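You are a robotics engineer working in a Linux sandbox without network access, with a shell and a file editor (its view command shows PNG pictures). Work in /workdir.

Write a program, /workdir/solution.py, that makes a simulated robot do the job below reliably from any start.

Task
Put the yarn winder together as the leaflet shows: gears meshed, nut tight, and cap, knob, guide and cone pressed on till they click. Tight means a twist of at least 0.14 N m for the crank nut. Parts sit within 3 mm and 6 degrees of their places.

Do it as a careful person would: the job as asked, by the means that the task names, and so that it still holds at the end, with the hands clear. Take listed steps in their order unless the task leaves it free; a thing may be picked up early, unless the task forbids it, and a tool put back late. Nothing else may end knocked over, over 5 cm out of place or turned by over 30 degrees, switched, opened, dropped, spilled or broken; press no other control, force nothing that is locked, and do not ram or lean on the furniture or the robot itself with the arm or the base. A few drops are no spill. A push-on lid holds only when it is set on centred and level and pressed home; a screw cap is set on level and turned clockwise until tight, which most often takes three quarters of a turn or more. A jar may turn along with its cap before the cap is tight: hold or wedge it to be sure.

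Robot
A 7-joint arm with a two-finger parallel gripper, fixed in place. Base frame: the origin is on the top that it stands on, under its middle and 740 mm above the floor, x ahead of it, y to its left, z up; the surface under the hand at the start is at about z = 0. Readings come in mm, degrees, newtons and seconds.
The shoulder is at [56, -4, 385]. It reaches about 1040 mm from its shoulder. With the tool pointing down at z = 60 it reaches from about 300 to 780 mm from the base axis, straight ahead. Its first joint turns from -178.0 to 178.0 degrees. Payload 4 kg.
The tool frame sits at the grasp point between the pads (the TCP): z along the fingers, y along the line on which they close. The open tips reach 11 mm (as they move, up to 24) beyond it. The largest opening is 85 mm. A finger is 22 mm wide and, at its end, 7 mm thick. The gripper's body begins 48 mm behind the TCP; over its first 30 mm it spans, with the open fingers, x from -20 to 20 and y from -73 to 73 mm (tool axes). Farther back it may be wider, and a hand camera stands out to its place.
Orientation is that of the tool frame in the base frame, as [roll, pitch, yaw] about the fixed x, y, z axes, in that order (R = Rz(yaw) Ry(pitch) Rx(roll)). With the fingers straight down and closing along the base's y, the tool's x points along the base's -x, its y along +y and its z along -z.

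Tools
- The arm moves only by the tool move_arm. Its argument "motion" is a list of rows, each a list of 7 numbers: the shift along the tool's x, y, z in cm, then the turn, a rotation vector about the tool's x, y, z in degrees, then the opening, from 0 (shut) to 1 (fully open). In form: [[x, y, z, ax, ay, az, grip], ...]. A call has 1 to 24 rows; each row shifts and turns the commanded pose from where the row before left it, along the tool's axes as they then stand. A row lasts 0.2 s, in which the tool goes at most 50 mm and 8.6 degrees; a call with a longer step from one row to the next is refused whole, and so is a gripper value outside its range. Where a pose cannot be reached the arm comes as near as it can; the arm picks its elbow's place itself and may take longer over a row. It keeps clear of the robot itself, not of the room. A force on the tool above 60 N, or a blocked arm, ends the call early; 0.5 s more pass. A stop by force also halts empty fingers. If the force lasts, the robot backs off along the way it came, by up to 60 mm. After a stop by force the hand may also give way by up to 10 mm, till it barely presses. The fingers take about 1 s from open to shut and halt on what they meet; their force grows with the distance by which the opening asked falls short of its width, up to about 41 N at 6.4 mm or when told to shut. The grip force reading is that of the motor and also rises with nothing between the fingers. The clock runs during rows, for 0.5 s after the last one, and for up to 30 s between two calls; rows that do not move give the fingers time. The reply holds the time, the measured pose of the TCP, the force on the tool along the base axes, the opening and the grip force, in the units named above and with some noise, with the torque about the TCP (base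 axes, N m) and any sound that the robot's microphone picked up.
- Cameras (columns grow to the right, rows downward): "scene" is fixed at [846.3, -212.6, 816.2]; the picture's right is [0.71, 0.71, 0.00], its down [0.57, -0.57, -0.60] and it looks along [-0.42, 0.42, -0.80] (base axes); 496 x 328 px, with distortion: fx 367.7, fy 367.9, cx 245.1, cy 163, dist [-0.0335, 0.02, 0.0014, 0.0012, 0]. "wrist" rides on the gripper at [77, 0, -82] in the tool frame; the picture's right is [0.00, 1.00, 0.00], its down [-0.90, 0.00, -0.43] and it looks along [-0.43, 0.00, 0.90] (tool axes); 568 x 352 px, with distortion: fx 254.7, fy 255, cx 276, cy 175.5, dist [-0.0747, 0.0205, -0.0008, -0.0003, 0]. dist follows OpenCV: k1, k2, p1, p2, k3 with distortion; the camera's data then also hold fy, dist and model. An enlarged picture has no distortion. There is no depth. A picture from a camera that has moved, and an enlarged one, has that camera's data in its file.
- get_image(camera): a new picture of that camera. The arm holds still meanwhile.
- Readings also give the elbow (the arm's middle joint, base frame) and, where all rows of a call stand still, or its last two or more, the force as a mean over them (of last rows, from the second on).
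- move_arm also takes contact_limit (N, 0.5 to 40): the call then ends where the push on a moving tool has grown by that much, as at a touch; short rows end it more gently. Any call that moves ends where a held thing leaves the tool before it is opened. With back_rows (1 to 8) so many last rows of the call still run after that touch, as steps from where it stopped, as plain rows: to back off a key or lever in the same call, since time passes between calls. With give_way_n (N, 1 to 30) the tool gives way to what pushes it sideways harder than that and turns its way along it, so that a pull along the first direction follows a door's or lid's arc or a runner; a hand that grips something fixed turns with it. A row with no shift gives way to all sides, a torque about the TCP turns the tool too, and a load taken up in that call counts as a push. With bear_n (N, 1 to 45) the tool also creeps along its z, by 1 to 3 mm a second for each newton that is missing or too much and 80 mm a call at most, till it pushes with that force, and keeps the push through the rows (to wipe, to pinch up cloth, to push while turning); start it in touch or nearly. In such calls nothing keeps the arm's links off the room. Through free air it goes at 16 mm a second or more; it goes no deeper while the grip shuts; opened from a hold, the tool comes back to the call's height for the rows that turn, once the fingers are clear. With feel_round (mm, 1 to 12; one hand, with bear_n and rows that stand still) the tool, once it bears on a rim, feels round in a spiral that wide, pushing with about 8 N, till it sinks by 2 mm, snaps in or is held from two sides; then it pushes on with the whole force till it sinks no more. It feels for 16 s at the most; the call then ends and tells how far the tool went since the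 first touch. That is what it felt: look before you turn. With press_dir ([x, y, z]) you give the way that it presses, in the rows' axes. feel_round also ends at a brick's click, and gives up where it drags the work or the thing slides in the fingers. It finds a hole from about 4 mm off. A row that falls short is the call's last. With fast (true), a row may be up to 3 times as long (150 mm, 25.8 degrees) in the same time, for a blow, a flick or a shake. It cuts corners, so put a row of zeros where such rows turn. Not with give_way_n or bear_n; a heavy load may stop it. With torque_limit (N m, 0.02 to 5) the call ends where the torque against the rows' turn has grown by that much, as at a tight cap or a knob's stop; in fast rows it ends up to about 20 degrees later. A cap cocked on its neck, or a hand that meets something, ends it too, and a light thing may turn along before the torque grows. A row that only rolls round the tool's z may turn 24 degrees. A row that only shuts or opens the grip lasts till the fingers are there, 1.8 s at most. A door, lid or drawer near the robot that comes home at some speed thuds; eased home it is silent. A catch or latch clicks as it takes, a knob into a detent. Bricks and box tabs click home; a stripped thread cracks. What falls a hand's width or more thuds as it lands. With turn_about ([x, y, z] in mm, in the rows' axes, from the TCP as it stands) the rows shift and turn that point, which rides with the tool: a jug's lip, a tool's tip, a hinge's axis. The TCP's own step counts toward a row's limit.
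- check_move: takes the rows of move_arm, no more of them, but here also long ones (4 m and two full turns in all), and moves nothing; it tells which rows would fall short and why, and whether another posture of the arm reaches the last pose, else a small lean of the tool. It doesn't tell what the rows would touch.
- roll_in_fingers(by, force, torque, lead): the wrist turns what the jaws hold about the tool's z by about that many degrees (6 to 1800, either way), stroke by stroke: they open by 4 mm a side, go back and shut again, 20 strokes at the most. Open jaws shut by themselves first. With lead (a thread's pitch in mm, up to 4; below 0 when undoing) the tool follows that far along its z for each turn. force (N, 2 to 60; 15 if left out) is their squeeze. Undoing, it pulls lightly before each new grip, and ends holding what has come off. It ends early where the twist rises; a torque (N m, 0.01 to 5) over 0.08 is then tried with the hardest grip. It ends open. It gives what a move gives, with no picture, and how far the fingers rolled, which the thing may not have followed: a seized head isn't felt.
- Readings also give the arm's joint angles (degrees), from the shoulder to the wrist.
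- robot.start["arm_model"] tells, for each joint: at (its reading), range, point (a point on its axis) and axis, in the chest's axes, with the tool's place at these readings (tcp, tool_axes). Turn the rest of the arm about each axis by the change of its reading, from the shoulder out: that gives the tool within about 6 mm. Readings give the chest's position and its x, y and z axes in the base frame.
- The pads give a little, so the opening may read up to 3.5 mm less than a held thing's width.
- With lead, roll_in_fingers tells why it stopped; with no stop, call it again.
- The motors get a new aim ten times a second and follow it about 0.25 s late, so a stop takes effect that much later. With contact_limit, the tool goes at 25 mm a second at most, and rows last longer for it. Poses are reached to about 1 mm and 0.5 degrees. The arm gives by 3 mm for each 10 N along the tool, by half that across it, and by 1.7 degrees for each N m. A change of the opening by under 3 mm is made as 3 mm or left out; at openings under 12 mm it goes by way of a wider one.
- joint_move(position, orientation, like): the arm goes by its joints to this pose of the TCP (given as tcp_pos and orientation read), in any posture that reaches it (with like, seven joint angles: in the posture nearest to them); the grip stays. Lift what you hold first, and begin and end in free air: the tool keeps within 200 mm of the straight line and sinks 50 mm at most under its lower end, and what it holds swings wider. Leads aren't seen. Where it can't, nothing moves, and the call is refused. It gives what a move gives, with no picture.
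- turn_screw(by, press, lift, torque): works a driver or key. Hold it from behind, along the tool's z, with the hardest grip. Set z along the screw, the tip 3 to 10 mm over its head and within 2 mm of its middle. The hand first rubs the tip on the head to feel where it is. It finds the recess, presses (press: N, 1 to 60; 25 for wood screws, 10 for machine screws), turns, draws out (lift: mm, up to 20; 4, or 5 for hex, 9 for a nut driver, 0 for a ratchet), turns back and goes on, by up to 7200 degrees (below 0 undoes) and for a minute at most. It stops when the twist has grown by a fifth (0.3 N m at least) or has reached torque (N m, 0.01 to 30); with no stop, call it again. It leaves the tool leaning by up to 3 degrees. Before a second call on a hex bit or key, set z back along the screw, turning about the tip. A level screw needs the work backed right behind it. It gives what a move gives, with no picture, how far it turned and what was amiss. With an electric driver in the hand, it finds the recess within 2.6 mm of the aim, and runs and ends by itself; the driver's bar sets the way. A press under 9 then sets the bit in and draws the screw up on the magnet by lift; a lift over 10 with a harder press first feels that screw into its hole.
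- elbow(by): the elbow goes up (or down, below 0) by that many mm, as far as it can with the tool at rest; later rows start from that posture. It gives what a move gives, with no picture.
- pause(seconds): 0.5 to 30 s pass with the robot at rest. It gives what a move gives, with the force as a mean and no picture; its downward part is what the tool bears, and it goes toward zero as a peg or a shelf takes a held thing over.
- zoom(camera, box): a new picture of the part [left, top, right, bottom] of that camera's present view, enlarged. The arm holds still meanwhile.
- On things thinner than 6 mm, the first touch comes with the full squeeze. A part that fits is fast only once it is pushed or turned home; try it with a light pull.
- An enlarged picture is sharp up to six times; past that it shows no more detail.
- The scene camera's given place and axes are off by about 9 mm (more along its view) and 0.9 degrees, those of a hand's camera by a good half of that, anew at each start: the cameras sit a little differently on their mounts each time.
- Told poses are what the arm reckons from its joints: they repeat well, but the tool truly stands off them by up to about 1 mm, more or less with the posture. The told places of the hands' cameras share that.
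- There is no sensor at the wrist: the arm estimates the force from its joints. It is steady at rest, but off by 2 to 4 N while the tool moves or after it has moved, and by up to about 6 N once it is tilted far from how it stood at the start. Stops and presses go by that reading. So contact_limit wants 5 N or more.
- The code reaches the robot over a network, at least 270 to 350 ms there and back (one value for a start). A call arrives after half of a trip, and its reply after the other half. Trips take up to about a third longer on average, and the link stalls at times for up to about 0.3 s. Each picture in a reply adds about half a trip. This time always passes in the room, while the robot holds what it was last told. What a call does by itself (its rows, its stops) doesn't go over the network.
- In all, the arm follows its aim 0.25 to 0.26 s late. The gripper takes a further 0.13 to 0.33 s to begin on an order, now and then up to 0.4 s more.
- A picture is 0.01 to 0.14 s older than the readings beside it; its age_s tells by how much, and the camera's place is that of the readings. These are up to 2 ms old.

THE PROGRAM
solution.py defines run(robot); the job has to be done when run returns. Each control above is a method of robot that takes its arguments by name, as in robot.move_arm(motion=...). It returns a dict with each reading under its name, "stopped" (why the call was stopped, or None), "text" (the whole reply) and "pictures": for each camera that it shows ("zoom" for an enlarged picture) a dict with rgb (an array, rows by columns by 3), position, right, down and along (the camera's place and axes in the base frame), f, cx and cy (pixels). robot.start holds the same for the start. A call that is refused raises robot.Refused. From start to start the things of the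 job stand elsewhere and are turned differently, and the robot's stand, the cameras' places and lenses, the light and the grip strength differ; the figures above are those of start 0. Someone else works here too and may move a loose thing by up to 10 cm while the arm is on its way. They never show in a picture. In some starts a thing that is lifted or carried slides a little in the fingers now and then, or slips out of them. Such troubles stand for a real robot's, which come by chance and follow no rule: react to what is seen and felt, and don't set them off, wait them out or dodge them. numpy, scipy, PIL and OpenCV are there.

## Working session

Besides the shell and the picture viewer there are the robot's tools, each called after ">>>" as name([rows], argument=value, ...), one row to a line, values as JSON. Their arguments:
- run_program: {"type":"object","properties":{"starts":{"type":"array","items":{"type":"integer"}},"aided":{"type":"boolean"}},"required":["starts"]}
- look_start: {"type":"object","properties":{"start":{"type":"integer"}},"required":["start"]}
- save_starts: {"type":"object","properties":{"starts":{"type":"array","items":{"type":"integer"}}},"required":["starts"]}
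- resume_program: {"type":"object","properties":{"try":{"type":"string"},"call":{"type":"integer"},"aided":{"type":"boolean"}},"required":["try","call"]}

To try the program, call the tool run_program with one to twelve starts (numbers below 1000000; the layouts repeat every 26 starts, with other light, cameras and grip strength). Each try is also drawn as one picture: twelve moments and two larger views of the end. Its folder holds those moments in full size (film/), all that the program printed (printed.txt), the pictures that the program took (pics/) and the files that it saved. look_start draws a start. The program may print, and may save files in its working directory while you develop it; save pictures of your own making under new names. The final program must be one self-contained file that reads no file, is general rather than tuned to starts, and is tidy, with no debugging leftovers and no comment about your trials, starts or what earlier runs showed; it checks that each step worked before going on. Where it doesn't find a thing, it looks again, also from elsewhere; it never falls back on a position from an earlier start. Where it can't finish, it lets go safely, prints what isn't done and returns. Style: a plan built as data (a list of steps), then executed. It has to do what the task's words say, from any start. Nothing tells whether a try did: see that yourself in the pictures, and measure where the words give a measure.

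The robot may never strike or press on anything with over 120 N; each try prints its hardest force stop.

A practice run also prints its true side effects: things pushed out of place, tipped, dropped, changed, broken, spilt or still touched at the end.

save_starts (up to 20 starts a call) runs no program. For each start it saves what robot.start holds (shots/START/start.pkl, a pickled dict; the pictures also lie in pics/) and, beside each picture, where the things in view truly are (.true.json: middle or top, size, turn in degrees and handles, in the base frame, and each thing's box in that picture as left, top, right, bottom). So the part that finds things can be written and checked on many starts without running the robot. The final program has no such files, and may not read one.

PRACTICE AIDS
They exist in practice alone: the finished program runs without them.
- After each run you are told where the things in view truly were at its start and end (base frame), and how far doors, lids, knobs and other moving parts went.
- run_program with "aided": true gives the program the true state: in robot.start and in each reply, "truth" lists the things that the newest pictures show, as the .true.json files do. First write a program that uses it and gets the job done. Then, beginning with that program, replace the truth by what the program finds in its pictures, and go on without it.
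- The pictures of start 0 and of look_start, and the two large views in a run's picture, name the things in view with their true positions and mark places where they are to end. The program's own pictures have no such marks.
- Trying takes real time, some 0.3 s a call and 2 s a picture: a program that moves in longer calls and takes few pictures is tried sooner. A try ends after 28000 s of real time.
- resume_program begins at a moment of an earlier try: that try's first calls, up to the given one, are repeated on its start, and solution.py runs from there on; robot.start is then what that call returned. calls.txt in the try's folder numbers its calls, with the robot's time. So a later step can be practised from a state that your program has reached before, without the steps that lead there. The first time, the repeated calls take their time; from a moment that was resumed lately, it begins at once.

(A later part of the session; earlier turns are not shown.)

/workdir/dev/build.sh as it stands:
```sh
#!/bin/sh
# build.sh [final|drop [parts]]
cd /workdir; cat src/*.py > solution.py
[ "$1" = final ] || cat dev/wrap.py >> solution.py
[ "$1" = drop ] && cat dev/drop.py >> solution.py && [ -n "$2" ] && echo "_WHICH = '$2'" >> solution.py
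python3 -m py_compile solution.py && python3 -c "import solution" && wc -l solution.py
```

```bash
cd /workdir && cat src/60_hand.py 2>/dev/null || ls src
```

```text
# ----------------------------------------------------------------------------------------- hand

HOVER = 16.0
NEAR = 230.0
ROD = 3.4


class Hand:
    """Moves about the room, looks at things, and takes and leaves parts."""

    def __init__(self, robot):
        self.arm = Arm(robot)
        self.camera = Camera(self.arm)
        self.world = World(self.camera)
        self.load = None
        self.goal = self.arm.pose
        self.trail = []
        self.rays = {}

    @property
    def load_pose(self):
        return self.arm.pose @ inverse(self.load.hold)

    def swing(self, joints, piece=50):
        """Goes by the joints, in pieces that keep the tool near a straight line."""
        start = self.arm.joints
        count = math.ceil(np.abs((joints - start) * (1, 1, 1, 1, 1, 1, 0.35)).max() / piece)
        for between in np.linspace(start, joints, count + 1)[1:]:
            try:
                stopped = self.arm.swing(poses_at(between)[0], between)
            except Setback:
                stopped = self.swing(between, piece / 3) if piece > 10 else self.arm.go(poses_at(between)[0])
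            self.check_way(stopped)

    def check_way(self, stopped):
        load, arm = self.load, self.arm
        if load and (arm.gap < load.width / 2 or 'left the tool' in arm.text):
            arm.jaws(0)
            if load.part is GUIDE and ROD / 2 < arm.gap < 2 * ROD:
                self.load = replace(load, width=ROD, hold=shifted(load.hold, UP * 50))
                raise Setback('the yarn guide slid down until the fingers caught its rod')
            self.load = None
            self.world.lose(load.part, arm.pose)
            raise Setback(f'the {load.part.name} slipped out of the fingers')
        if stopped:
            raise Setback('the hand met something on its way')

    def travel(self, goal, opening=0.0):
        """Goes to the pose by a way that is clear for the hand and its load."""
        arm, room, cloud = self.arm, self.world.room(), np.vstack(hand_clouds(45))
        if self.load:
            cloud = np.vstack([cloud, carry(inverse(self.load.hold), self.load.part.shape.cloud)])
        self.goal = goal
        (first, last), berths = zip(*(way_out(pose, cloud, room) for pose in (arm.pose, goal)))
        if first[2, 3] > arm.pose[2, 3]:
            self.check_way(arm.go(first))
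        for joints in route(np.array([arm.joints, joints_for(last)[0]]), berths, self.trail[-12:], cloud, room):
            self.trail.append(arm.joints)
            self.swing(joints)
        arm.opening = opening
        self.check_way(arm.go(goal))

    def look_at(self, point, distance, wish, *subjects):
        self.travel(viewpoint(point, distance, wish, self.camera, self.arm.joints, self.world.room(),
                              self.world.blockers(*subjects)))

    def look_anew(self, thing, point, distance):
        """Looks at the point from a slant and a side that suit the thing and have not just been used for it."""
        used = self.rays.setdefault(thing, [])
        face = self.world.poses[thing][:3, :3] @ thing.face if thing in self.world.poses else np.zeros(3)

        def wish(backs, joints):
            slant = np.degrees(np.arccos(np.clip(backs[:, 2], -1, 1)))
            return 0.6 * np.abs(slant - 30) - 40 * backs @ face + sum(35 * (backs @ ray > 0.85) for ray in used[-3:])

        self.look_at(point, distance, wish, thing)
        used.append(unit((self.arm.pose @ self.camera.place)[:3, 3] - point))

    def seek(self, thing):
        """Looks from one place after another until the thing is found."""
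        for looks, point in enumerate(self.world.leads(thing)):
            if thing not in self.world.doubted:
                break
            if looks == 3 and thing.grip:
                self.world.fallen.add(thing)
            with contextlib.suppress(Setback):
                self.look_anew(thing, point, 340)
                self.world.glance()
        if thing in self.world.doubted:
            raise Setback(f'the {thing.name} is nowhere to be seen')

    def inspect(self, thing):
        """Measures where the thing lies, from close by."""
        for _ in range(3):
            self.seek(thing)
            middle = self.world.middle(thing)
            self.look_anew(thing, middle, NEAR)
            self.world.doubted.add(thing)
            self.world.examine(thing, middle)
            self.world.glance()
            if thing not in self.world.doubted and length(self.world.middle(thing) - middle) < 40:
                return
        raise Setback(f'the {thing.name} cannot be made out')

    def approach(self, part, width, hold):
        """Brings the open fingers about the part, following it if it lies a little otherwise."""
        arm, world = self.arm, self.world
        self.travel(world.poses[part] @ hold @ frame(-UP * STANDOFF), width + PLAY)
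        find = world.measure(part, world.poses[part], (2, 2, 0.5, 1.5, 1.5, 3))
        if find.score < part.sure / 2 or length(carry(find.pose, part.shape.middle) - world.middle(part)) > 3.5:
            raise Setback(f'the {part.name} is not where it was seen')
        world.poses[part] = find.pose
        grasp = find.pose @ hold
        if arm.go(grasp @ frame(-UP * 40)) or arm.feel(grasp, 9, 5):
            self.withdraw()
            raise Setback(f'the fingers met something beside the {part.name}')

    def grasp(self, plan):
        arm, part = self.arm, plan.part
        self.approach(part, plan.width, plan.hold)
        arm.jaws(0)
        if not 0.8 * plan.width - 1 < arm.gap < 1.1 * plan.width + 2:
            arm.jaws(plan.width + PLAY)
            self.withdraw()
            raise Setback(f'the fingers did not close on the {part.name}')
        pose = self.world.poses.pop(part)
        self.world.fallen.discard(part)
        self.load = replace(plan, hold=inverse(pose) @ arm.pose, source=pose)

    def take(self, plan):
        self.grasp(plan)
        self.lift(24)

    def lift(self, height):
        self.check_way(self.arm.slide(UP * height, 8, rest=0))

    def hover(self, target, height):
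        """Brings the load to this height over the target."""
        self.travel(shifted(target, UP * (height + 8)) @ self.load.hold)
        self.check_way(self.arm.go(shifted(target, UP * height) @ self.load.hold))

    def let_go(self, idle):
        """Eases off, opens the fingers and draws them back."""
        self.arm.bear(1, idle)
        load, self.world.poses[self.load.part], self.load = self.load, self.load_pose, None
        self.arm.jaws(load.width + PLAY)
        self.withdraw()

    def withdraw(self):
        self.arm.slide(-self.arm.aim[:3, 2] * STANDOFF, 11)

    def lower_load(self):
        """Lowers the load until it touches, and leaves it there."""
        part, idle = self.load.part, self.arm.force
        drop = carry(self.load_pose, part.shape.cloud)[:, 2].min() + 8
        self.arm.feel(shifted(self.arm.aim, -UP * drop), 6)
        self.check_way(False)
        self.let_go(idle)
        self.world.fallen.add(part)

    def put_down(self, target):
        self.hover(target, HOVER)
        self.lower_load()

    def park_load(self):
        """Leaves the load on free table, or else where it came from."""
        load, room = self.load, self.world.room()
        plan = transfer(load.part, self.load_pose, Holds(load.width, load.hold[None], np.zeros(1)),
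                        *parking(load.part, self.arm.pose[:3, 3], room), room)
        self.put_down(plan.target if plan else load.source)
        if not plan:
            self.world.poses[load.part] = load.source

    def lay(self, plan):
        self.take(plan)
        self.put_down(plan.target)

    def draw_out(self, part):
        """Slides the part into the open if it lies at the edge of the stand's deck. Tells whether it did."""
        world, pose = self.world, self.world.poses[part]
        if DECK.distance(world.middle(part)) > 80:
            return False
        for distance in (90, 60, 30):
            plan = drawing_out(part, pose, distance, world.room(part), world.room(part, DECK))
            if plan:
                self.grasp(plan)
                self.check_way(self.arm.slide((plan.target - pose)[:3, 3] + UP * 8, 8))
                self.lower_load()
                return True
        return False

    def set_aside(self, part):
        """Moves the part to where it is out of the way. Tells whether that can be done."""
        self.inspect(part)
        plan = next(layings(part, self.world.poses[part], self.world.room(part), self.arm.joints), None)
        if plan:
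            self.lay(plan)
        return plan is not None
```

View /workdir/runs/069_start1153/film.png

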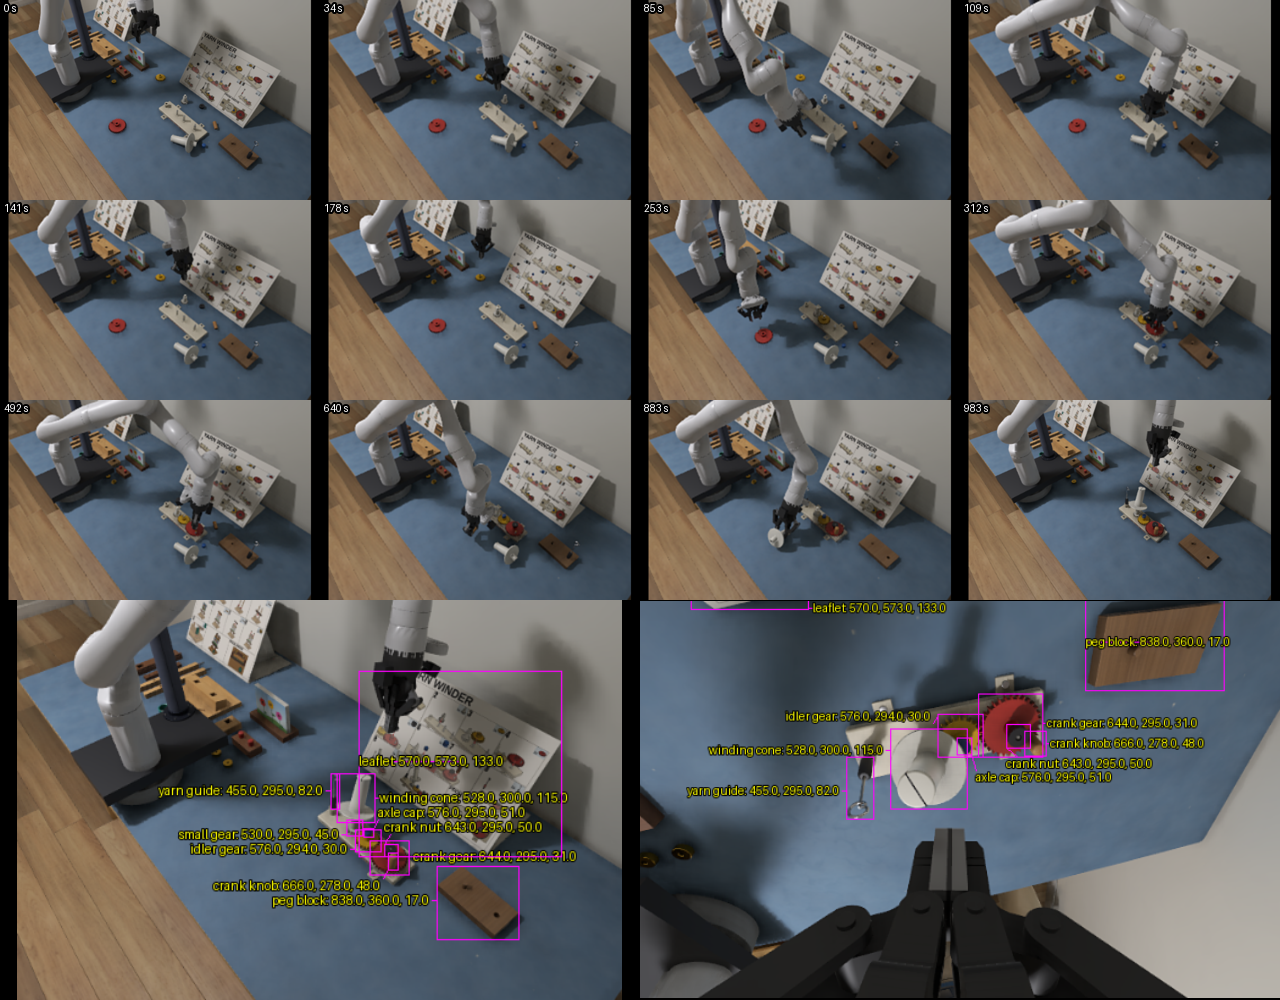

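```bash
cd /workdir && cat src/20_arm.py 2>/dev/null | head -220 || ls src; ls src; sed -n 1,140p dev/wrap.py
```

```text
# ------------------------------------------------------------------------------------------ arm

SHOULDER = np.array([60.0, 0.0, 384.8])
UPPER_ARM, FOREARM, HAND = 420.7, 314.3, 309.5
ELBOW_OFFSET = np.array([0, 12.5, 0])
JOINT_RANGES = np.array([(-120, 120), (0, 115), (-90, 90), (14, 143), (-175, 175), (-113, 113), (-170, 170)])
DOWN = np.diag([1.0, -1.0, -1.0])
WIDEST = 85.0
GIVE = np.array([0.15, 0.15, 0.3])


def reach_for(poses):
    """The swing and lean of the upper arm and the bend of the elbow, in radians, that bring the wrist to each pose."""
    wrist = poses[:, :3, 3] - HAND * poses[:, :3, 2] - SHOULDER
    bend = np.arccos(np.clip(((wrist ** 2).sum(1) - UPPER_ARM ** 2 - FOREARM ** 2) / (2 * UPPER_ARM * FOREARM), -1, 1))
    lean = (np.arctan2(np.hypot(wrist[:, 0], wrist[:, 1]), wrist[:, 2])
            - np.arctan2(FOREARM * np.sin(bend), UPPER_ARM + FOREARM * np.cos(bend)))
    return np.arctan2(wrist[:, 1], wrist[:, 0]), lean, bend


def elbows_for(poses):
    swing, lean, _ = reach_for(poses)
    return SHOULDER + UPPER_ARM * np.c_[np.sin(lean) * np.cos(swing), np.sin(lean) * np.sin(swing), np.cos(lean)]


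def joints_for(poses):
    """Joint angles that put the tool at each pose with the elbow up and the third joint at zero."""
    poses = np.reshape(poses, (-1, 4, 4))
    swing, lean, bend = reach_for(poses)
    forearm = Rotation.from_euler('ZY', np.c_[swing, lean + bend])
    along = forearm.apply(poses[:, :3, 2], inverse=True)
    roll = np.arctan(-along[:, 1] / (along[:, 0] + 1e-9)) * (np.abs(along[:, 1]) > 0.02)
    pitch = np.arctan2(along[:, 0] * np.cos(roll) - along[:, 1] * np.sin(roll), along[:, 2])
    across = (forearm * Rotation.from_euler('ZY', np.c_[-roll, pitch])).apply(poses[:, :3, 0], inverse=True)
    return np.degrees(np.c_[swing, lean, 0 * lean, bend, roll, pitch, np.arctan2(across[:, 1], -across[:, 0])])


def poses_at(joints):
    """The tool's pose for each row of joint angles."""
    swing, lean, twist, bend, roll, pitch, spin = np.radians(np.reshape(joints, (-1, 7))).T
    upper = Rotation.from_euler('ZYZ', np.c_[swing, lean, -twist])
    forearm = upper * Rotation.from_euler('YZ', np.c_[bend, -roll])
    poses = np.tile(np.eye(4), (len(swing), 1, 1))
    poses[:, :3, :3] = (forearm * Rotation.from_euler('YZ', np.c_[pitch, np.pi - spin])).as_matrix()
    elbow = upper.apply(UP * UPPER_ARM + ELBOW_OFFSET) - Rotation.from_rotvec(np.outer(swing, UP)).apply(ELBOW_OFFSET)
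    poses[:, :3, 3] = SHOULDER + elbow + forearm.apply(UP * FOREARM) + HAND * poses[:, :3, 2]
    return poses


def leeway(joints):
    """For each row of joint angles, how far it stays from the limits; below 0 is out of reach."""
    low, high = JOINT_RANGES[:joints.shape[-1]].T
    return np.minimum(joints - low, high - joints).min(-1)


class Arm:
    """The robot's controls in terms of poses. `pose` is where the tool is, `aim` where it is told to be."""

    def __init__(self, robot):
        self.robot = robot
        self.clicks = 0
        self.note(robot.start)
        self.aim, self.opening = self.pose, min(self.gap, WIDEST)

    def note(self, reply):
        self.pose = frame(reply['tcp_pos'], Rotation.from_euler('xyz', reply['orientation'], degrees=True).as_matrix())
        self.gap, self.joints = reply['finger_gap'], np.array(reply['joint angles'])
        self.force, self.text = np.array(reply['force']), reply['text']
        self.clicks += sum(row.startswith('heard') and ('snap' in row or 'click' in row)
                           for row in self.text.splitlines())

    def call(self, control, **arguments):
        try:
            reply = getattr(self.robot, control)(**arguments)
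        except self.robot.Refused as refusal:
            raise Setback(f'{control} was refused: {refusal}') from None
        if 'tcp_pos' in reply:
            self.note(reply)
        return reply

    def give(self, force):
        """How far the tool gives way to the force."""
        axes = self.pose[:3, :3]
        return axes @ (GIVE * (force @ axes))

    def follow(self, poses, rest=1, **options):
        """Moves through the poses and rests for some rows. Tells whether something stopped it."""
        poses = np.array([*poses, *[[self.aim, *poses][-1]] * rest])
        for some in np.array_split(poses, math.ceil(len(poses) / 24)):
            steps = [inverse(before) @ after for before, after in zip([self.aim, *some], some)]
            rows = [np.r_[step[:3, 3] / 10, turn_of(step[:3, :3]), self.opening / WIDEST].tolist() for step in steps]
            stopped = self.call('move_arm', motion=rows, **options)['stopped']
            fell_short = 'out of reach' in self.text
            if stopped or fell_short:
                self.aim = self.pose
                if fell_short:
                    self.swing(self.pose, self.joints)
                return True
            self.aim = some[-1]
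        return False

    def go(self, *poses):
        """Goes straight to each of the poses in turn. Tells whether something stopped it."""
        return self.follow([between for a, b in zip([self.aim, *poses], poses) for between in line(a, b)])

    def slide(self, shift, step=30.0, rest=1):
        """Shifts the aim by at most `step` mm a row. Tells whether something stopped it."""
        return self.follow(line(self.aim, shifted(self.aim, shift), step), rest)

    def feel(self, pose, force, step=2.5):
        """Goes slowly towards the pose. Tells whether it ended at a touch."""
        start = self.aim
        touched = self.follow(line(start, pose, step, 3.0), rest=0, contact_limit=force)
        if touched:
            way = unit((pose - start)[:3, 3])
            self.aim = shifted(start, way * (way @ (self.pose - start)[:3, 3]))
        return touched

    def bear(self, force, idle):
        """Shifts the aim so that the hand presses straight down with the force; `idle` is the reading in free air."""
        self.slide(self.give(self.force - idle - UP * force), 1.5, rest=2)

    def creep(self, poses, force, idle, **options):
        """Moves through the poses while it creeps down to keep up the force."""
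        stopped = self.follow(poses, rest=3, bear_n=force, press_dir=(-self.aim[2, :3]).tolist(), **options)
        self.aim = self.pose if stopped else shifted(self.pose, -self.give(self.force - idle))

    def screw(self, angle, twist, pitch):
        """Turns what stands between the fingers by up to the angle. Tells whether the twist was reached."""
        self.call('roll_in_fingers', by=angle, force=30, torque=twist, lead=pitch)
        self.aim, self.opening = self.pose, self.gap
        return 'twist' in self.text

    def jaws(self, opening):
        self.opening = float(min(opening, WIDEST))
        self.follow([])

    def swing(self, pose, joints):
        """Goes by the joints to the pose, in this posture. Tells whether something stopped it."""
        angles = Rotation.from_matrix(pose[:3, :3]).as_euler('xyz', degrees=True)
        stopped = self.call('joint_move', position=pose[:3, 3].tolist(), orientation=angles.tolist(),
                            like=joints.tolist())['stopped']
        self.aim = self.pose if stopped else pose
        return bool(stopped)
00_head.py
10_shapes.py
20_arm.py
30_vision.py
40_world.py
50_plan.py
60_hand.py
70_job.py


# ---- dev wrapper: logging only
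import pickle, time, traceback
np.set_printoptions(suppress=True, linewidth=200, precision=1)
_S = dict(t=0.0, n=0, truth={}, calls=[], fits=[], cpu=time.process_time())
_KNOWN = ('time_s', 'tcp_pos', 'orientation', 'force:', 'torque', 'finger_gap', 'grip_force', 'joint angles', 'elbow', 'joints allow', 'chest', 'mean')
import builtins
_LINES = []
def _log(*a):
    _LINES.append(' '.join([f"[{_S['t']:6.1f} #{_S['n']}]", *map(str, a)]))
def print(*a):
    _log('PRINT', *a); builtins.print(f"[{_S['t']:.0f}]", *[str(x)[-200:] for x in a])
def _wrap(cls, name, before=None, after=None):
    old = getattr(cls, name)
    def new(self, *a, **k):
        if before: before(self, *a, **k)
        r = old(self, *a, **k)
        if after: after(self, r, *a, **k)
        return r
    setattr(cls, name, new)
def _call(self, r, control, **k):
    _S['n'] += 1
    _S['t'] = r.get('time_s', _S['t'])
    for t in r.get('truth', None) or []: _S['truth'][t['name']] = t
    _S['calls'].append((control, k, {a: b for a, b in r.items()}))
    if control != 'zoom':
        extra = [l[:110] for l in r['text'].split('\n') if not l.startswith(_KNOWN)]
        opts = {a: b for a, b in k.items() if a not in ('motion', 'position', 'orientation', 'like', 'press_dir')}
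        _log('   ', control[:5], len(k.get('motion', [])), opts or '', self.pose[:3, 3], f'tilt {angle_between(self.pose[:3, 2], -UP):.0f}', 'F', self.force, 'g', self.gap,
             self.joints.round().astype(int) if control[0] == 'j' else '', extra or '')
_wrap(Arm, 'call', after=_call)
_old_call = Arm.call
def _call2(self, control, **k):
    try: return _old_call(self, control, **k)
    except Setback as e:
        _S['calls'].append((control, k, str(e))); _log('REFUSED', e); raise
Arm.call = _call2
def _desc(thing, find):
    if find.pose is None: return 'none'
    m = carry(find.pose, thing.shape.middle); t = _S['truth'].get(thing.name)
    return f"s={find.score:.2f} sup={find.support:.0f} at {m} tilt {angle_between(find.pose[:3, 2], UP):.1f} " + (f"err {m - t['centre']} ttilt {t['tilt']}" if t else '')
def _rec(self, r, view, thing, point):
    _log('recognise', thing.name, np.array(point), _desc(thing, r)); _S['fits'].append((view.n, thing.name, r.pose, r.score, view.camera.error))
_wrap(World, 'recognise', after=_rec)
def _mea(self, r, thing, pose, slack):
    d = carry(r.pose, thing.shape.middle) - carry(pose, thing.shape.middle)
    _log('measure', thing.name, _desc(thing, r), 'moved', d.round(2).tolist(), turn_of(r.pose[:3, :3] @ pose[:3, :3].T))
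    _S['fits'].append((_S['n'], thing.name, r.pose, r.score, self.camera.error))
_wrap(World, 'measure', after=_mea)
_wrap(World, 'is_credible', after=lambda s, r, v, t, p: r or _log('NOT CREDIBLE', t.name))
_wrap(Camera, 'take', after=lambda s, v, c: setattr(v, 'n', _S['n']))
_wrap(Camera, 'calibrate', after=lambda s, r, m, k: _log('calib', s.error[:3, 3], turn_of(s.error[:3, :3]).round(2).tolist(), 'base', r[0][:3, 3], round(heading(r[0][:3, 0]), 2), round(r[1], 2)))
_wrap(Hand, 'take', before=lambda s, p: _log('TAKE', p.part.name, f'cost {p.cost:.0f} width {p.width} tilts {angle_between((s.world.poses[p.part] @ p.hold)[:3, 2], -UP):.0f} {angle_between((p.target @ p.hold)[:3, 2], -UP):.0f} to', p.target[:3, 3], 'hold', p.hold[:3, 3]))
_wrap(Hand, 'inspect', before=lambda s, t: _log('inspect', t.name))
_wrap(Hand, 'look_anew', before=lambda s, t, p, d: _log('look for', t.name, p, d))
_wrap(Hand, 'let_go', before=lambda s, i: _log('let go at', s.load_pose[:3, 3], 'in base', carry(inverse(s.world.poses[BASE]), s.load_pose[:3, 3])))
_wrap(Job, 'height_seen', after=lambda s, r, seat: _log('SEEN', seat.part.name, round(r, 1), _S['truth'].get(seat.part.name, {}).get('centre')))
_wrap(Job, 'thread', after=lambda s, r, seat, t: _log('threaded', round(s.height(seat), 1), 'off', (s.hand.load_pose - t)[:2, 3]))
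_wrap(Job, 'attempt', before=lambda s, st: _log('=====', st.title, f"cpu {time.process_time() - _S['cpu']:.0f}"))
_BY = {t.name: t for t in (*LOOSE, BASE, LEAFLET)}
_S['ckpt'] = []
def _ckpt(job, step):
    w = job.world; nm = lambda c: [t.name for t in c]
    _S['ckpt'].append(dict(title=step.title, call=_S['n'], poses={t.name: p.copy() for t, p in w.poses.items()}, unknown=w.unknown.astype(np.float16), doubted=nm(w.doubted), fallen=nm(w.fallen), fixed=nm(w.fixed),
        last={t.name: p for t, p in w.last_known.items()}, error=job.camera.error, grey=job.camera.grey, opening=job.arm.opening, aim=job.arm.aim,
        cam={k: getattr(job.camera, k) for k in ('place', 'lens', 'distortion', 'size')}, readings={k: v for k, v in _S.get('last', {}).items() if k != 'pictures'}))
_wrap(Job, 'attempt', before=_ckpt)
_LIMIT, _STEP_LIMIT = 1400, 330
def _guard(self, control, **k):
    if _S['t'] - _S.setdefault('t_step', 0) > _STEP_LIMIT or _S['t'] > _LIMIT: raise RuntimeError('dev time limit')
_wrap(Arm, 'call', before=_guard)
_wrap(Job, 'attempt', before=lambda s, st: _S.update(t_step=_S['t'] or _S['start'].get('time_s', 0)))
def _keep(self, r): _S['last'] = r
_wrap(Arm, 'note', before=_keep)
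def _restore(robot, C):
    global PLAN
    def cam_init(self, arm):
        self.arm = arm; self.error = C['error']; self.grey = C['grey']; self.__dict__.update(C['cam'])
    Camera.__init__ = cam_init
    old_arm = Arm.__init__
    def arm_init(self, robot):
        self.robot = robot; self.clicks = 0; self.note(C['readings']); self.opening = C['opening']; self.aim = C.get('aim', self.pose)
    Arm.__init__ = arm_init
    def job_init(job, r, robot):
        w = job.world; w.poses = {_BY[n]: p for n, p in C['poses'].items()}; w.unknown = C['unknown'].astype(np.float32)
        for k in ('doubted', 'fallen', 'fixed'): setattr(w, k, {_BY[n] for n in C[k]})
        w.last_known = {_BY[n]: p for n, p in C['last'].items()}
    _wrap(Job, '__init__', after=job_init)
    PLAN = PLAN[[s.title for s in PLAN].index(C['title']):]
    _S['n'] = C['call']
_RESUME = None
_STOP = None
_run = run
def run(robot):
    _S['start'] = dict(robot.start)
    global PLAN
    if _RESUME:
        import base64, zlib
        _restore(robot, pickle.loads(zlib.decompress(base64.b64decode(_RESUME))))
    if _STOP: PLAN = PLAN[:[_STOP in s.title for s in PLAN].index(True) + 1]
    try: _run(robot)
    except Exception: print(traceback.format_exc())
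    _log('END', f"cpu {time.process_time() - _S['cpu']:.0f}")
    builtins.print('END', round(_S['t']))
    open('log.txt', 'w').write('\n'.join(_LINES) + '\n')
    pickle.dump(_S, open('log.pkl', 'wb'))
```

```bash
cd /workdir && dev/build.sh
```

```text
2242 solution.py
```

>>> run_program(starts=[1153,1148,1143,1142], aided=true)

```text
start 1153: the program ran to its end; ended at 838 s after 338 calls; force stops 0; side effects: none; picture: runs/070_start1153/film.png
truly, at the start (base frame, mm): small gear middle [486.0, 392.0, 27.0], turned 96.0 degrees; idler gear middle [266.0, 420.0, 12.0], turned -121.0 degrees; crank gear middle [387.0, 46.0, 13.0], turned -154.0 degrees; crank nut middle [568.0, 431.0, 8.0], turned 87.0 degrees; axle cap middle [725.0, 269.0, 8.0], turned -106.0 degrees; crank knob middle [689.0, 390.0, 9.0], turned -38.0 degrees; yarn guide middle [887.0, 357.0, 69.0], turned -3.0 degrees; winding cone middle [662.0, 202.0, 38.0], turned -55.0 degrees; flower painting middle [65.0, 405.0, 60.0], turned 0.0 degrees; ledge peg middle [119.0, 285.0, 25.0], turned 0.0 degrees; ledge peg middle [71.0, 285.0, 25.0], turned 0.0 degrees; peg stand middle [95.0, 285.0, 13.0], turned 0.0 degrees; slotted block middle [65.0, 405.0, 10.0], turned 0.0 degrees; brass nut middle [125.0, 200.0, 8.0], turned 180.0 degrees; brass nut middle [65.0, 200.0, 8.0], turned 180.0 degrees; canvas clamp middle [-16.0, 250.0, 11.0], turned 90.0 degrees
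truly, at the end (base frame, mm): small gear middle [530.0, 295.0, 45.0], turned 80.0 degrees; idler gear middle [575.0, 294.0, 30.0], turned -175.0 degrees; crank gear middle [643.0, 295.0, 31.0], turned -41.0 degrees; crank nut middle [643.0, 295.0, 50.0], turned 87.0 degrees; axle cap middle [576.0, 295.0, 51.0], turned -91.0 degrees; crank knob middle [664.0, 277.0, 48.0], turned 171.0 degrees; yarn guide middle [455.0, 295.0, 82.0], turned 0.0 degrees; winding cone middle [535.0, 296.0, 114.0], turned -165.0 degrees; leaflet middle [570.0, 573.0, 133.0], turned 0.0 degrees; peg block middle [838.0, 360.0, 17.0], turned -3.0 degrees
[137] put on the small gear: the winding cone slipped out of the fingers
[139] put on the small gear: the hand met something on its way
END 838

start 1148: the program ran to its end; ended at 894 s after 346 calls; force stops 0; side effects: none; picture: runs/070_start1148/film.png
truly, at the start (base frame, mm): small gear middle [328.0, 352.0, 27.0], turned -141.0 degrees; idler gear middle [508.0, 107.0, 12.0], turned 141.0 degrees; crank gear middle [328.0, 108.0, 13.0], turned -84.0 degrees; crank nut middle [524.0, 348.0, 8.0], turned 96.0 degrees; axle cap middle [579.0, 176.0, 8.0], turned 44.0 degrees; crank knob middle [566.0, 400.0, 9.0], turned -115.0 degrees; yarn guide middle [924.0, 370.0, 69.0], turned 4.0 degrees; winding cone middle [697.0, 110.0, 39.0], turned 92.0 degrees; leaflet middle [577.0, 555.0, 133.0], turned -1.0 degrees; brass nut middle [125.0, 200.0, 8.0], turned 180.0 degrees
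truly, at the end (base frame, mm): small gear middle [530.0, 295.0, 45.0], turned -156.0 degrees; idler gear middle [575.0, 295.0, 30.0], turned -170.0 degrees; crank gear middle [643.0, 295.0, 31.0], turned -44.0 degrees; crank nut middle [643.0, 295.0, 50.0], turned 96.0 degrees; axle cap middle [575.0, 295.0, 51.0], turned 59.0 degrees; crank knob middle [663.0, 276.0, 48.0], turned -89.0 degrees; yarn guide middle [455.0, 295.0, 82.0], turned -1.0 degrees; winding cone middle [531.0, 300.0, 114.0], turned -104.0 degrees; leaflet middle [577.0, 555.0, 133.0], turned -1.0 degrees
[231] mesh the crank gear: the fingers met something beside the crank gear
END 894

start 1143: the program ran to its end; ended at 1143 s after 493 calls; force stops 0; side effects: none; picture: runs/070_start1143/film.png
truly, at the start (base frame, mm): small gear middle [407.0, 403.0, 27.0], turned 77.0 degrees; idler gear middle [130.0, 341.0, 12.0], turned 146.0 degrees; crank gear middle [288.0, 177.0, 13.0], turned -78.0 degrees; crank nut middle [471.0, 152.0, 8.0], turned -177.0 degrees; axle cap middle [419.0, 204.0, 8.0], turned -174.0 degrees; crank knob middle [739.0, 499.0, 9.0], turned 158.0 degrees; yarn guide middle [766.0, 273.0, 69.0], turned -21.0 degrees; winding cone middle [693.0, 246.0, 44.0], turned 144.0 degrees; leaflet middle [401.0, 556.0, 133.0], turned -2.0 degrees; ledge peg middle [-31.0, 285.0, 25.0], turned 0.0 degrees; flower painting middle [-85.0, 405.0, 60.0], turned 0.0 degrees; peg stand middle [-55.0, 285.0, 13.0], turned 0.0 degrees; ledge peg middle [-79.0, 285.0, 25.0], turned 0.0 degrees; slotted block middle [-85.0, 405.0, 10.0], turned 0.0 degrees
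truly, at the end (base frame, mm): small gear middle [380.0, 295.0, 45.0], turned -2.0 degrees; idler gear middle [425.0, 295.0, 30.0], turned 158.0 degrees; crank gear middle [493.0, 295.0, 31.0], turned -34.0 degrees; crank nut middle [493.0, 295.0, 50.0], turned -177.0 degrees; axle cap middle [426.0, 295.0, 51.0], turned -106.0 degrees; crank knob middle [516.0, 279.0, 48.0], turned -10.0 degrees; yarn guide middle [305.0, 295.0, 82.0], turned 1.0 degrees; winding cone middle [376.0, 297.0, 114.0], turned -30.0 degrees; leaflet middle [401.0, 556.0, 133.0], turned -2.0 degrees; peg block middle [720.0, 291.0, 17.0], turned -21.0 degrees
[153] put on the small gear: the small gear slipped out of the fingers
[234] put on the small gear: the small gear slipped out of the fingers
[438] mesh the crank gear: the crank gear does not mesh
[754] press on the cap: the fingers did not close on the axle cap
END 1143

start 1142: the program ran to its end; ended at 1033 s after 418 calls; force stops 0; side effects: none; picture: runs/070_start1142/film.png
truly, at the start (base frame, mm): small gear middle [451.0, -127.0, 27.0], turned 161.0 degrees; idler gear middle [252.0, -106.0, 12.0], turned -122.0 degrees; crank gear middle [146.0, -229.0, 13.0], turned 27.0 degrees; crank nut middle [375.0, -646.0, 8.0], turned -25.0 degrees; axle cap middle [219.0, -349.0, 8.0], turned 170.0 degrees; crank knob middle [317.0, -818.0, 9.0], turned 143.0 degrees; yarn guide middle [221.0, -634.0, 69.0], turned -121.0 degrees; winding cone middle [244.0, -452.0, 34.0], turned 69.0 degrees; leaflet middle [555.0, -503.0, 133.0], turned -85.0 degrees; ledge peg middle [285.0, 81.0, 25.0], turned -90.0 degrees; peg block middle [246.0, -591.0, 17.0], turned -121.0 degrees; brass nut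 middle [200.0, 75.0, 8.0], turned 90.0 degrees; peg stand middle [285.0, 105.0, 13.0], turned -90.0 degrees; flower painting middle [405.0, 135.0, 60.0], turned -90.0 degrees
truly, at the end (base frame, mm): small gear middle [295.0, -330.0, 45.0], turned 99.0 degrees; idler gear middle [295.0, -375.0, 30.0], turned -151.0 degrees; crank gear middle [295.0, -443.0, 31.0], turned -132.0 degrees; crank nut middle [295.0, -443.0, 50.0], turned -24.0 degrees; axle cap middle [295.0, -375.0, 51.0], turned 168.0 degrees; crank knob middle [277.0, -464.0, 48.0], turned 84.0 degrees; yarn guide middle [296.0, -255.0, 82.0], turned -90.0 degrees; winding cone middle [296.0, -334.0, 114.0], turned 93.0 degrees; leaflet middle [555.0, -503.0, 133.0], turned -85.0 degrees; peg block middle [246.0, -591.0, 17.0], turned -121.0 degrees
[207] mesh the idler gear: the fingers did not close on the idler gear
[235] mesh the idler gear: the idler gear slipped out of the fingers
[363] mesh the crank gear: the crank gear slipped out of the fingers
[733] press on the knob: the crank knob slipped out of the fingers
END 1033
```

```bash
cd /workdir && dev/build.sh final && cmp solution.py /tmp/final_v8.py; ls -d runs/07*
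```

```text
2135 solution.py
runs/070_start1142
runs/070_start1143
runs/070_start1148
runs/070_start1153
```

```bash
cd /workdir && grep -n -B22 -A14 "winding cone slipped" runs/070_start1153/log.txt | cut -c1-230; echo ------; grep -n -B26 -A12 "does not mesh" runs/070_start1143/log.txt | cut -c1-230; echo -----; grep -n -B8 -A12 "met something beside" runs/070_start1148/log.txt | cut -c1-230
```

```text
50-[ 101.7 #52]     move_ 2  [426.6 109.8 239.9] tilt 15 F [1.8 1.  0.4] g 0.0  
51-[ 101.7 #54] recognise crank gear [389.1  45.1   5. ] s=0.55 sup=54 at [386.6  44.9  13. ] tilt 0.1 err [-0.4 -1.1  0. ] ttilt 0
52-[ 101.7 #54] ===== put on the small gear cpu 24
53-[ 101.7 #54] inspect winding cone
54-[ 101.7 #54] look for winding cone [659.9 201.7  40.1] 230.0
55-[ 105.6 #55]     joint 0  [561.6 168.9 217.4] tilt 14 F [-0.1 -0.5  2.2] g 0.0 [24 46 -2 74 13 70 45] 
56-[ 107.8 #56]     joint 0  [660.  221.7 178.9] tilt 15 F [1.1 1.6 0.2] g 0.0 [26 63 -2 46 16 79 59] 
57-[ 109.0 #57]     move_ 2  [659.9 221.7 179.3] tilt 15 F [1.4 1.4 0.4] g 0.0  
58-[ 109.0 #58] recognise winding cone [659.9 201.7  40.1] s=0.69 sup=135 at [662.  202.1  39.6] tilt 89.0 err [0.  0.1 1.6] ttilt 88
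59-[ 109.0 #59] TAKE winding cone cost 108 width 35 tilts 36 35 to [633.5  37.9  40.5] hold [ 1.9 -4.8 50.8]
60-[ 117.8 #60]     joint 0  [728.7 149.7 135. ] tilt 26 F [ 0.7 -1.9  3.4] g 0.0 [19 55 -2 77 34 32 96] 
61-[ 121.3 #61]     joint 0  [638.7 190.2 129.6] tilt 36 F [ 1.1 -1.4  1.2] g 0.0 [ 13  48   1 109  51 -16 133] 
62-[ 122.6 #62]     joint 0  [638.8 190.  108.5] tilt 36 F [-1.  -1.8  1.5] g 0.0 [ 14  50   2 109  46 -18 138] 
63-[ 123.9 #63]     move_ 2  [638.7 189.9  89.3] tilt 35 F [-1.1 -1.8  1.5] g 43.7  
64-[ 123.9 #64] measure winding cone s=0.48 sup=67 at [660.1 200.8  39.4] tilt 88.4 err [-1.9 -1.2  1.4] ttilt 88 moved [-1.92, -1.26, -0.2] [-0.4  0.6  0.2]
65-[ 125.7 #65]     move_ 2  [644.9 193.6  77.1] tilt 35 F [-1.5 -2.4  3.8] g 43.7  
66-[ 128.4 #66]     move_ 9 {'contact_limit': 9} [663.5 206.   44.8] tilt 35 F [-1.9 -1.9  3.5] g 43.7  
67-[ 130.6 #67]     move_ 1  [663.3 205.9  44.9] tilt 35 F [-2.  -1.9  3.9] g 36.9  
68-[ 132.0 #68]     move_ 3  [663.4 205.7  68.9] tilt 35 F [ 0.2 -2.2  0.6] g 36.9  
69-[ 133.3 #69]     move_ 2  [662.9 205.7  74.6] tilt 35 F [ 0.8 -3.3  0.1] g 36.9  
70-[ 136.3 #70]     joint 0  [681.1 129.8  75.1] tilt 23 F [ 0.1 -3.3  6.7] g 0.0 [ 15  56  -1  92  36  13 107] ['stopped: the held thing left the tool; the commanded pose is now the measured one']
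71-[ 137.3 #71]     move_ 1  [680.8 129.3  75. ] tilt 23 F [-1.3 -2.4  6.2] g 0.0  
72:[ 137.3 #71] PRINT put on the small gear: the winding cone slipped out of the fingers
73-[ 137.3 #71] inspect small gear
74-[ 137.3 #71] look for small gear [485.6 391.5  27.2] 230.0
75-[ 138.9 #72]     joint 0  [674.1 146.8  76.2] tilt 23 F [-0.4  0.4  3.5] g 0.0 [ 16  55  -1  92  36  14 106] ['stopped: the held thing left the tool; the commanded pose is now the measured one']
76-[ 138.9 #72] PRINT put on the small gear: the hand met something on its way
77-[ 138.9 #72] inspect small gear
78-[ 138.9 #72] look for small gear [485.6 391.5  27.2] 230.0
79-[ 142.3 #73]     joint 0  [465.6 391.4 165.7] tilt 15 F [ 1.5 -2.2  2.5] g 0.0 [ 49  44  -2  92  22  37 113] 
80-[ 144.3 #74]     move_ 2  [465.6 391.4 166.8] tilt 15 F [ 1.7 -0.8  2.8] g 0.0  
81-[ 144.3 #75] recognise small gear [485.6 391.5  27.2] s=0.56 sup=53 at [485.6 391.4  27.3] tilt 0.1 err [-0.4 -0.6  0.3] ttilt 0
82-[ 144.3 #76] TAKE small gear cost 2 width 19 tilts 0 0 to [530.1 294.2  18. ] hold [ 0.   0.  42.2]
83-[ 148.8 #77]     joint 0  [485.2 391.5  97.6] tilt 0 F [ 3.4 -1.6  3. ] g 0.0 [41 56 -2 77  2 47 91] 
84-[ 150.7 #78]     move_ 2  [485.  391.7  97.5] tilt 0 F [ 3.1 -0.8  2.6] g 28.1  
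85-[ 150.7 #79] measure small gear s=0.48 sup=40 at [485.5 391.7  27.5] tilt 0.3 err [-0.5 -0.3  0.5] ttilt 0 moved [-0.08, 0.38, 0.11] [ 0.3  0.2 -0. ]
86-[ 152.4 #80]     move_ 2  [485.6 392.   82.3] tilt 0 F [ 1.9 -1.8  2.8] g 28.1  
------
223-[ 385.1 #200]     joint 0  [287.9 176.9  92.1] tilt 0 F [-0.7  0.1 -0.3] g 0.0 [ 37  38  -1 136   3   5  18] 
224-[ 386.3 #201]     move_ 2  [287.1 177.3  92. ] tilt 0 F [-0.8  0.  -0.3] g 30.7  
225-[ 386.3 #202] measure crank gear s=0.52 sup=47 at [287.4 177.9  13.3] tilt 0.5 err [-0.6  0.9  0.3] ttilt 0 moved [0.44, 0.39, -0.06] [-0.1  0.3 -0. ]
226-[ 388.1 #203]     move_ 2  [287.5 177.7  76.7] tilt 0 F [-0.3 -0.8  0. ] g 30.7  
227-[ 390.5 #204]     move_ 8 {'contact_limit': 9} [287.8 177.9  37. ] tilt 0 F [ 1.3 -0.5 -0.7] g 30.7  
228-[ 392.1 #205]     move_ 1  [287.5 177.7  36.7] tilt 0 F [ 1.3 -0.6 -0.8] g 21.2  
229-[ 393.5 #206]     move_ 3  [287.1 178.3  61.4] tilt 0 F [ 0.8  0.3 -1. ] g 21.2  
230-[ 395.8 #207]     joint 0  [335.9 213.4 141.8] tilt 0 F [ 0.5 -0.2 -1.4] g 21.2 [ 37  32   0 124   0  24  21] 
231-[ 398.5 #208]     joint 0  [492.5 294.8 112.2] tilt 0 F [ 0.2 -1.2 -0.7] g 21.2 [33 49 -2 90  3 40 54] 
232-[ 399.7 #209]     move_ 2  [492.8 295.2 107.6] tilt 0 F [ 0.4 -1.  -0.3] g 21.2  
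233-[ 400.9 #210]     move_ 2  [493.  295.3  99.2] tilt 0 F [ 1.  -1.  -0.2] g 21.2  
234-[ 405.1 #211]     move_ 19 {'contact_limit': 8} [493.8 295.   68.4] tilt 0 F [ 1.9 -0.2  0.7] g 21.2  ['stopped in row 16: the force on the tool changed by as much as was asked; the commanded pose now lies on the r']
235-[ 405.1 #211] threaded 14.0 off [ 0.9 -0.4]
236-[ 407.3 #212]     move_ 7 {'bear_n': 6} [493.3 295.3  62.5] tilt 0 F [ 3.  -0.6  2.7] g 21.2  
237-[ 408.9 #213]     move_ 4 {'contact_limit': 8} [492.7 295.5  60.7] tilt 0 F [ 1.7  0.5 -0.8] g 21.2  ['stopped in row 4: the force on the tool changed by as much as was asked; the commanded pose now lies on the ro']
238-[ 411.9 #214]     move_ 11 {'bear_n': 6} [493.1 295.7  60.7] tilt 0 F [-1.2 -1.8  5.8] g 21.2  
239-[ 413.5 #215]     move_ 4 {'contact_limit': 8} [493.  295.7  60.7] tilt 0 F [ 0.3 -0.5  0.8] g 21.2  ['stopped in row 4: the force on the tool changed by as much as was asked; the commanded pose now lies on the ro']
240-[ 417.1 #216]     move_ 14 {'bear_n': 6} [493.1 295.4  60.7] tilt 1 F [-1.1 -1.8  5.3] g 21.2  
241-[ 418.6 #217]     move_ 4 {'contact_limit': 8} [493.1 295.4  60.7] tilt 0 F [ 0.7 -0.9  0.2] g 21.2  ['stopped in row 3: the force on the tool changed by as much as was asked; the commanded pose now lies on the ro']
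242-[ 422.6 #218]     move_ 16 {'bear_n': 6} [493.  295.5  60.7] tilt 1 F [-0.4 -1.3  4.3] g 21.2  
243-[ 424.1 #219]     move_ 4 {'contact_limit': 8} [493.2 295.4  60.7] tilt 0 F [-0.3 -0.6  0.8] g 21.2  ['stopped in row 3: the force on the tool changed by as much as was asked; the commanded pose now lies on the ro']
244-[ 428.5 #220]     move_ 18 {'bear_n': 6} [493.2 295.3  60.7] tilt 0 F [-2.2 -2.6  5.5] g 21.2  
245-[ 430.0 #221]     move_ 4 {'contact_limit': 8} [493.1 295.4  60.7] tilt 0 F [-0.8 -1.4  0.7] g 21.2  ['stopped in row 4: the force on the tool changed by as much as was asked; the commanded pose now lies on the ro']
246-[ 434.6 #222]     move_ 19 {'bear_n': 6} [493.1 295.4  60.7] tilt 1 F [-1.6 -0.9  5.9] g 21.2  
247-[ 436.2 #223]     move_ 4 {'contact_limit': 8} [493.1 295.4  60.7] tilt 1 F [-0.1 -0.2  0.9] g 21.2  ['stopped in row 4: the force on the tool changed by as much as was asked; the commanded pose now lies on the ro']
248-[ 438.0 #224]     move_ 5  [493.4 294.9  98.5] tilt 1 F [ 1.3 -1.7 -0.7] g 21.2  
249:[ 438.0 #224] PRINT mesh the crank gear: the crank gear does not mesh
250-[ 439.4 #225]     move_ 2  [492.5 294.5 113.6] tilt 1 F [ 0.9  0.1 -0.7] g 21.2  
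251-[ 441.8 #226]     joint 0  [599.   76.8  80.1] tilt 0 F [ 1.3  0.  -1.2] g 21.2 [ 8 54 -1 86  1 40 14] 
252-[ 442.9 #227]     joint 0  [599.3  76.6  60.2] tilt 0 F [ 1.1 -0.7 -0.7] g 21.2 [ 8 56 -1 86  1 38 14] 
253-[ 444.1 #228]     move_ 2  [599.9  75.4  59.9] tilt 0 F [ 0.9 -0.8 -0.5] g 21.2  
254-[ 445.3 #229]     move_ 2  [599.2  75.6  52.2] tilt 0 F [ 1.  -0.6 -0.3] g 21.2  
255-[ 447.5 #230]     move_ 10 {'contact_limit': 6} [599.8  76.   42.6] tilt 0 F [-0.3  0.   0.2] g 21.2  ['stopped in row 7: the force on the tool changed by as much as was asked; the commanded pose now lies on the ro']
256-[ 447.5 #230] let go at [600.   76.1   6.2] in base [ 173.4 -220.3    6.2]
257-[ 448.9 #231]     move_ 3  [599.8  76.   42.6] tilt 0 F [-0.2 -0.1  0.3] g 21.2  
258-[ 450.3 #232]     move_ 1  [599.8  76.   42.6] tilt 0 F [-0.2  0.  -0.1] g 30.4  
259-[ 452.4 #233]     move_ 6  [599.1  75.7  97.6] tilt 0 F [ 0.4 -0.7  0. ] g 30.4  
260-[ 452.4 #233] inspect crank gear
261-[ 452.4 #233] look for crank gear [600.   76.1  19.2] 230.0
-----
131-[ 218.5 #118] recognise crank gear [327.1 107.7  12.9] s=0.51 sup=46 at [327.3 107.4  12.8] tilt 0.2 err [-0.7 -0.6 -0.2] ttilt 0
132-[ 218.5 #119] TAKE crank gear cost 28 width 21.6 tilts 0 0 to [642.7 294.8  18. ] hold [ 0.   0.  36.6]
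133-[ 223.4 #120]     joint 0  [327.3 105.8  90.9] tilt 0 F [ 1.   0.2 -1.5] g 0.0 [ 22  38   1 137  -6   4 -17] 
134-[ 224.7 #121]     move_ 2  [327.6 107.4  91.3] tilt 0 F [ 1.2 -0.7 -0.6] g 30.8  
135-[ 224.7 #122] measure crank gear s=0.58 sup=58 at [327.5 107.6  13. ] tilt 0.3 err [-0.5 -0.4 -0. ] ttilt 0 moved [0.17, 0.23, 0.15] [-0.   0.2  0. ]
136-[ 226.5 #123]     move_ 2  [327.8 107.6  76.4] tilt 0 F [-0.3 -1.5 -0.3] g 30.8  
137-[ 229.0 #124]     move_ 8 {'contact_limit': 9} [327.5 107.6  43.7] tilt 0 F [ 0.8 -0.8  0.6] g 30.8  ['stopped in row 8: the force on the tool changed by as much as was asked; the commanded pose now lies on the ro']
138-[ 231.2 #125]     move_ 7  [327.6 107.2  98.8] tilt 0 F [ 0.   0.7 -1.6] g 30.8  
139:[ 231.2 #125] PRINT mesh the crank gear: the fingers met something beside the crank gear
140-[ 231.2 #125] inspect crank gear
141-[ 231.2 #125] look for crank gear [327.5 107.6  13. ] 230.0
142-[ 236.4 #126]     joint 0  [322.5 127.8 152.3] tilt 15 F [ 0.9 -0.8 -2.4] g 30.8 [ 40  29  -2 134  39  25  62] 
143-[ 238.3 #127]     move_ 2  [322.9 128.6 152. ] tilt 15 F [ 0.7 -1.1 -2.5] g 0.0  
144-[ 238.3 #128] recognise crank gear [327.5 107.6  13. ] s=0.57 sup=57 at [327.3 107.8  13. ] tilt 0.5 err [-0.7 -0.2 -0. ] ttilt 0
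145-[ 238.3 #129] TAKE crank gear cost 25 width 21.6 tilts 0 0 to [642.7 294.8  18. ] hold [ 0.   0.  36.6]
146-[ 242.6 #130]     joint 0  [328.5 104.5  91.8] tilt 0 F [0.3 1.  0.4] g 0.0 [ 21  38  -1 137   8   5  82] 
147-[ 243.9 #131]     move_ 2  [328.  107.1  91.8] tilt 0 F [ 0.  -0.9 -1.3] g 30.8  
148-[ 243.9 #132] measure crank gear s=0.60 sup=61 at [327.4 107.9  13.1] tilt 0.5 err [-0.6 -0.1  0.1] ttilt 0 moved [0.07, 0.17, 0.07] [-0.3  0.2  0. ]
149-[ 245.7 #133]     move_ 2  [327.9 107.9  76.6] tilt 0 F [ 0.5 -1.3 -0.2] g 30.8  
150-[ 248.1 #134]     move_ 8 {'contact_limit': 9} [327.4 108.1  36.8] tilt 0 F [ 0.  -1.6  0.2] g 30.8  
151-[ 249.8 #135]     move_ 1  [327.3 108.1  37. ] tilt 0 F [-0.1 -1.5  0.5] g 21.1  
```

```bash
cd /workdir && cat runs/0[5-7]*/printed.txt | sed 's/^\[[0-9]*\] //' | grep -v '^END' | sed 's/^[^:]*: //' | sort | uniq -c | sort -rn | head -50; grep -l "off its seat" runs/*/printed.txt; grep -n "GEAR_SHAPE\|IDLER_SHAPE\|def gear" -A2 src/10_shapes.py | head -40
```

```text
     14 the small gear slipped out of the fingers
     14 the small gear is not where it was seen
     12 the crank nut slipped out of the fingers
     12 the crank gear slipped out of the fingers
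     11 
     10 the yarn guide slid down until the fingers caught its rod
     10 the small gear is nowhere to be seen
      9 the winding cone slipped out of the fingers
      8 the yarn guide cannot be made out
      8 the idler gear slipped out of the fingers
      7 the yarn guide slipped out of the fingers
      7 the fingers did not close on the idler gear
      7 the crank knob slipped out of the fingers
      7 the axle cap slipped out of the fingers
      6 there is no way to take the yarn guide
      6 the fingers did not close on the axle cap
      6 raise RuntimeError('no shove')
      6 p.arguments)
      6 no shove
      6     ~~~~~~~~~~~^^^^^^^^^^^^^^^^^^^^^^^
      6           ^^^^^^^^^^^^^^^^^^^^^^^^^^^^^^
      5 there is no way to take the idler gear
      5 there is no clear way for the hand
      5 the yarn guide is not where it was seen
      5 the hand met something on its way
      4 the idler gear is not where it was seen
      4 the fingers did not close on the crank nut
      4 the fingers did not close on the crank gear
      4   File "solution.py", line 2223, in _mount
      3 the winding cone does not click
      3 the crank nut is nowhere to be seen
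      3 the crank nut is not where it was seen
      3 raise RuntimeError('dev time limit')
      3 press in the guide, press on the cone
      3 dev time limit
      3                                                                                ^^^^^^^^^^^^^^^^^^^^^^^^^^^^^^^^^^^^
      2 the yarn guide does not click
      2 the winding cone is not where it was seen
      2 the fingers met something beside the yarn guide
      2 the fingers did not close on the yarn guide
      2 the crank knob does not click
      2 the axle cap is not where it was seen
      2 put on the small gear, mesh the idler gear, mesh the crank gear, put on the nut, tighten the nut, press on the cap, press on the knob, press in the guide, press on the cone
      2   File "solution.py", line 2221, in _mount
      1 v/modules/imgproc/src/smooth.dispatch.cpp:293: error: (-215:Assertion failed) ksize.width > 0 && ksize.width % 2 == 1 && ksize.height > 0 && ksize.height % 2 == 1 in function 'createGaussianKernels'
      1 the yarn guide is nowhere to be seen
      1 the small gear does not mesh
      1 the nut is not tight
      1 the idler gear does not mesh
      1 the force on the tool passed its limit at 68 N (the readings are from after the stop); the commanded pose is now the measured one
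220:SMALL_GEAR_SHAPE = Shape(
221-    [Lathe([(0, 0), (14.9, 0), (14.9, 10), (9.5, 10), (9.5, 40)] + pin(5, 40, 54), lowest_edge=8)],
222-    [drum(19.5, 0, 10), drum(9.5, 10, 40), drum(5, 40, 54)])
223:IDLER_SHAPE = wheel(24.9, 9.5)
224:CRANK_GEAR_SHAPE = wheel(37.2, 10.8, drum(3.5, 0, 16, CRANK_PIN))
225-PIN_SHAPE = Shape([Lathe([(0, 0)] + pin(3.35, 0, 16))], [drum(3.4, 0, 16)])
226-NUT_SHAPE = Shape([Lathe([(3.2, 0), (8, 0), (8, 3.5), (12.8, 3.5), (12.8, 14.5), (3.2, 14.5), (3.2, 0)])],
```

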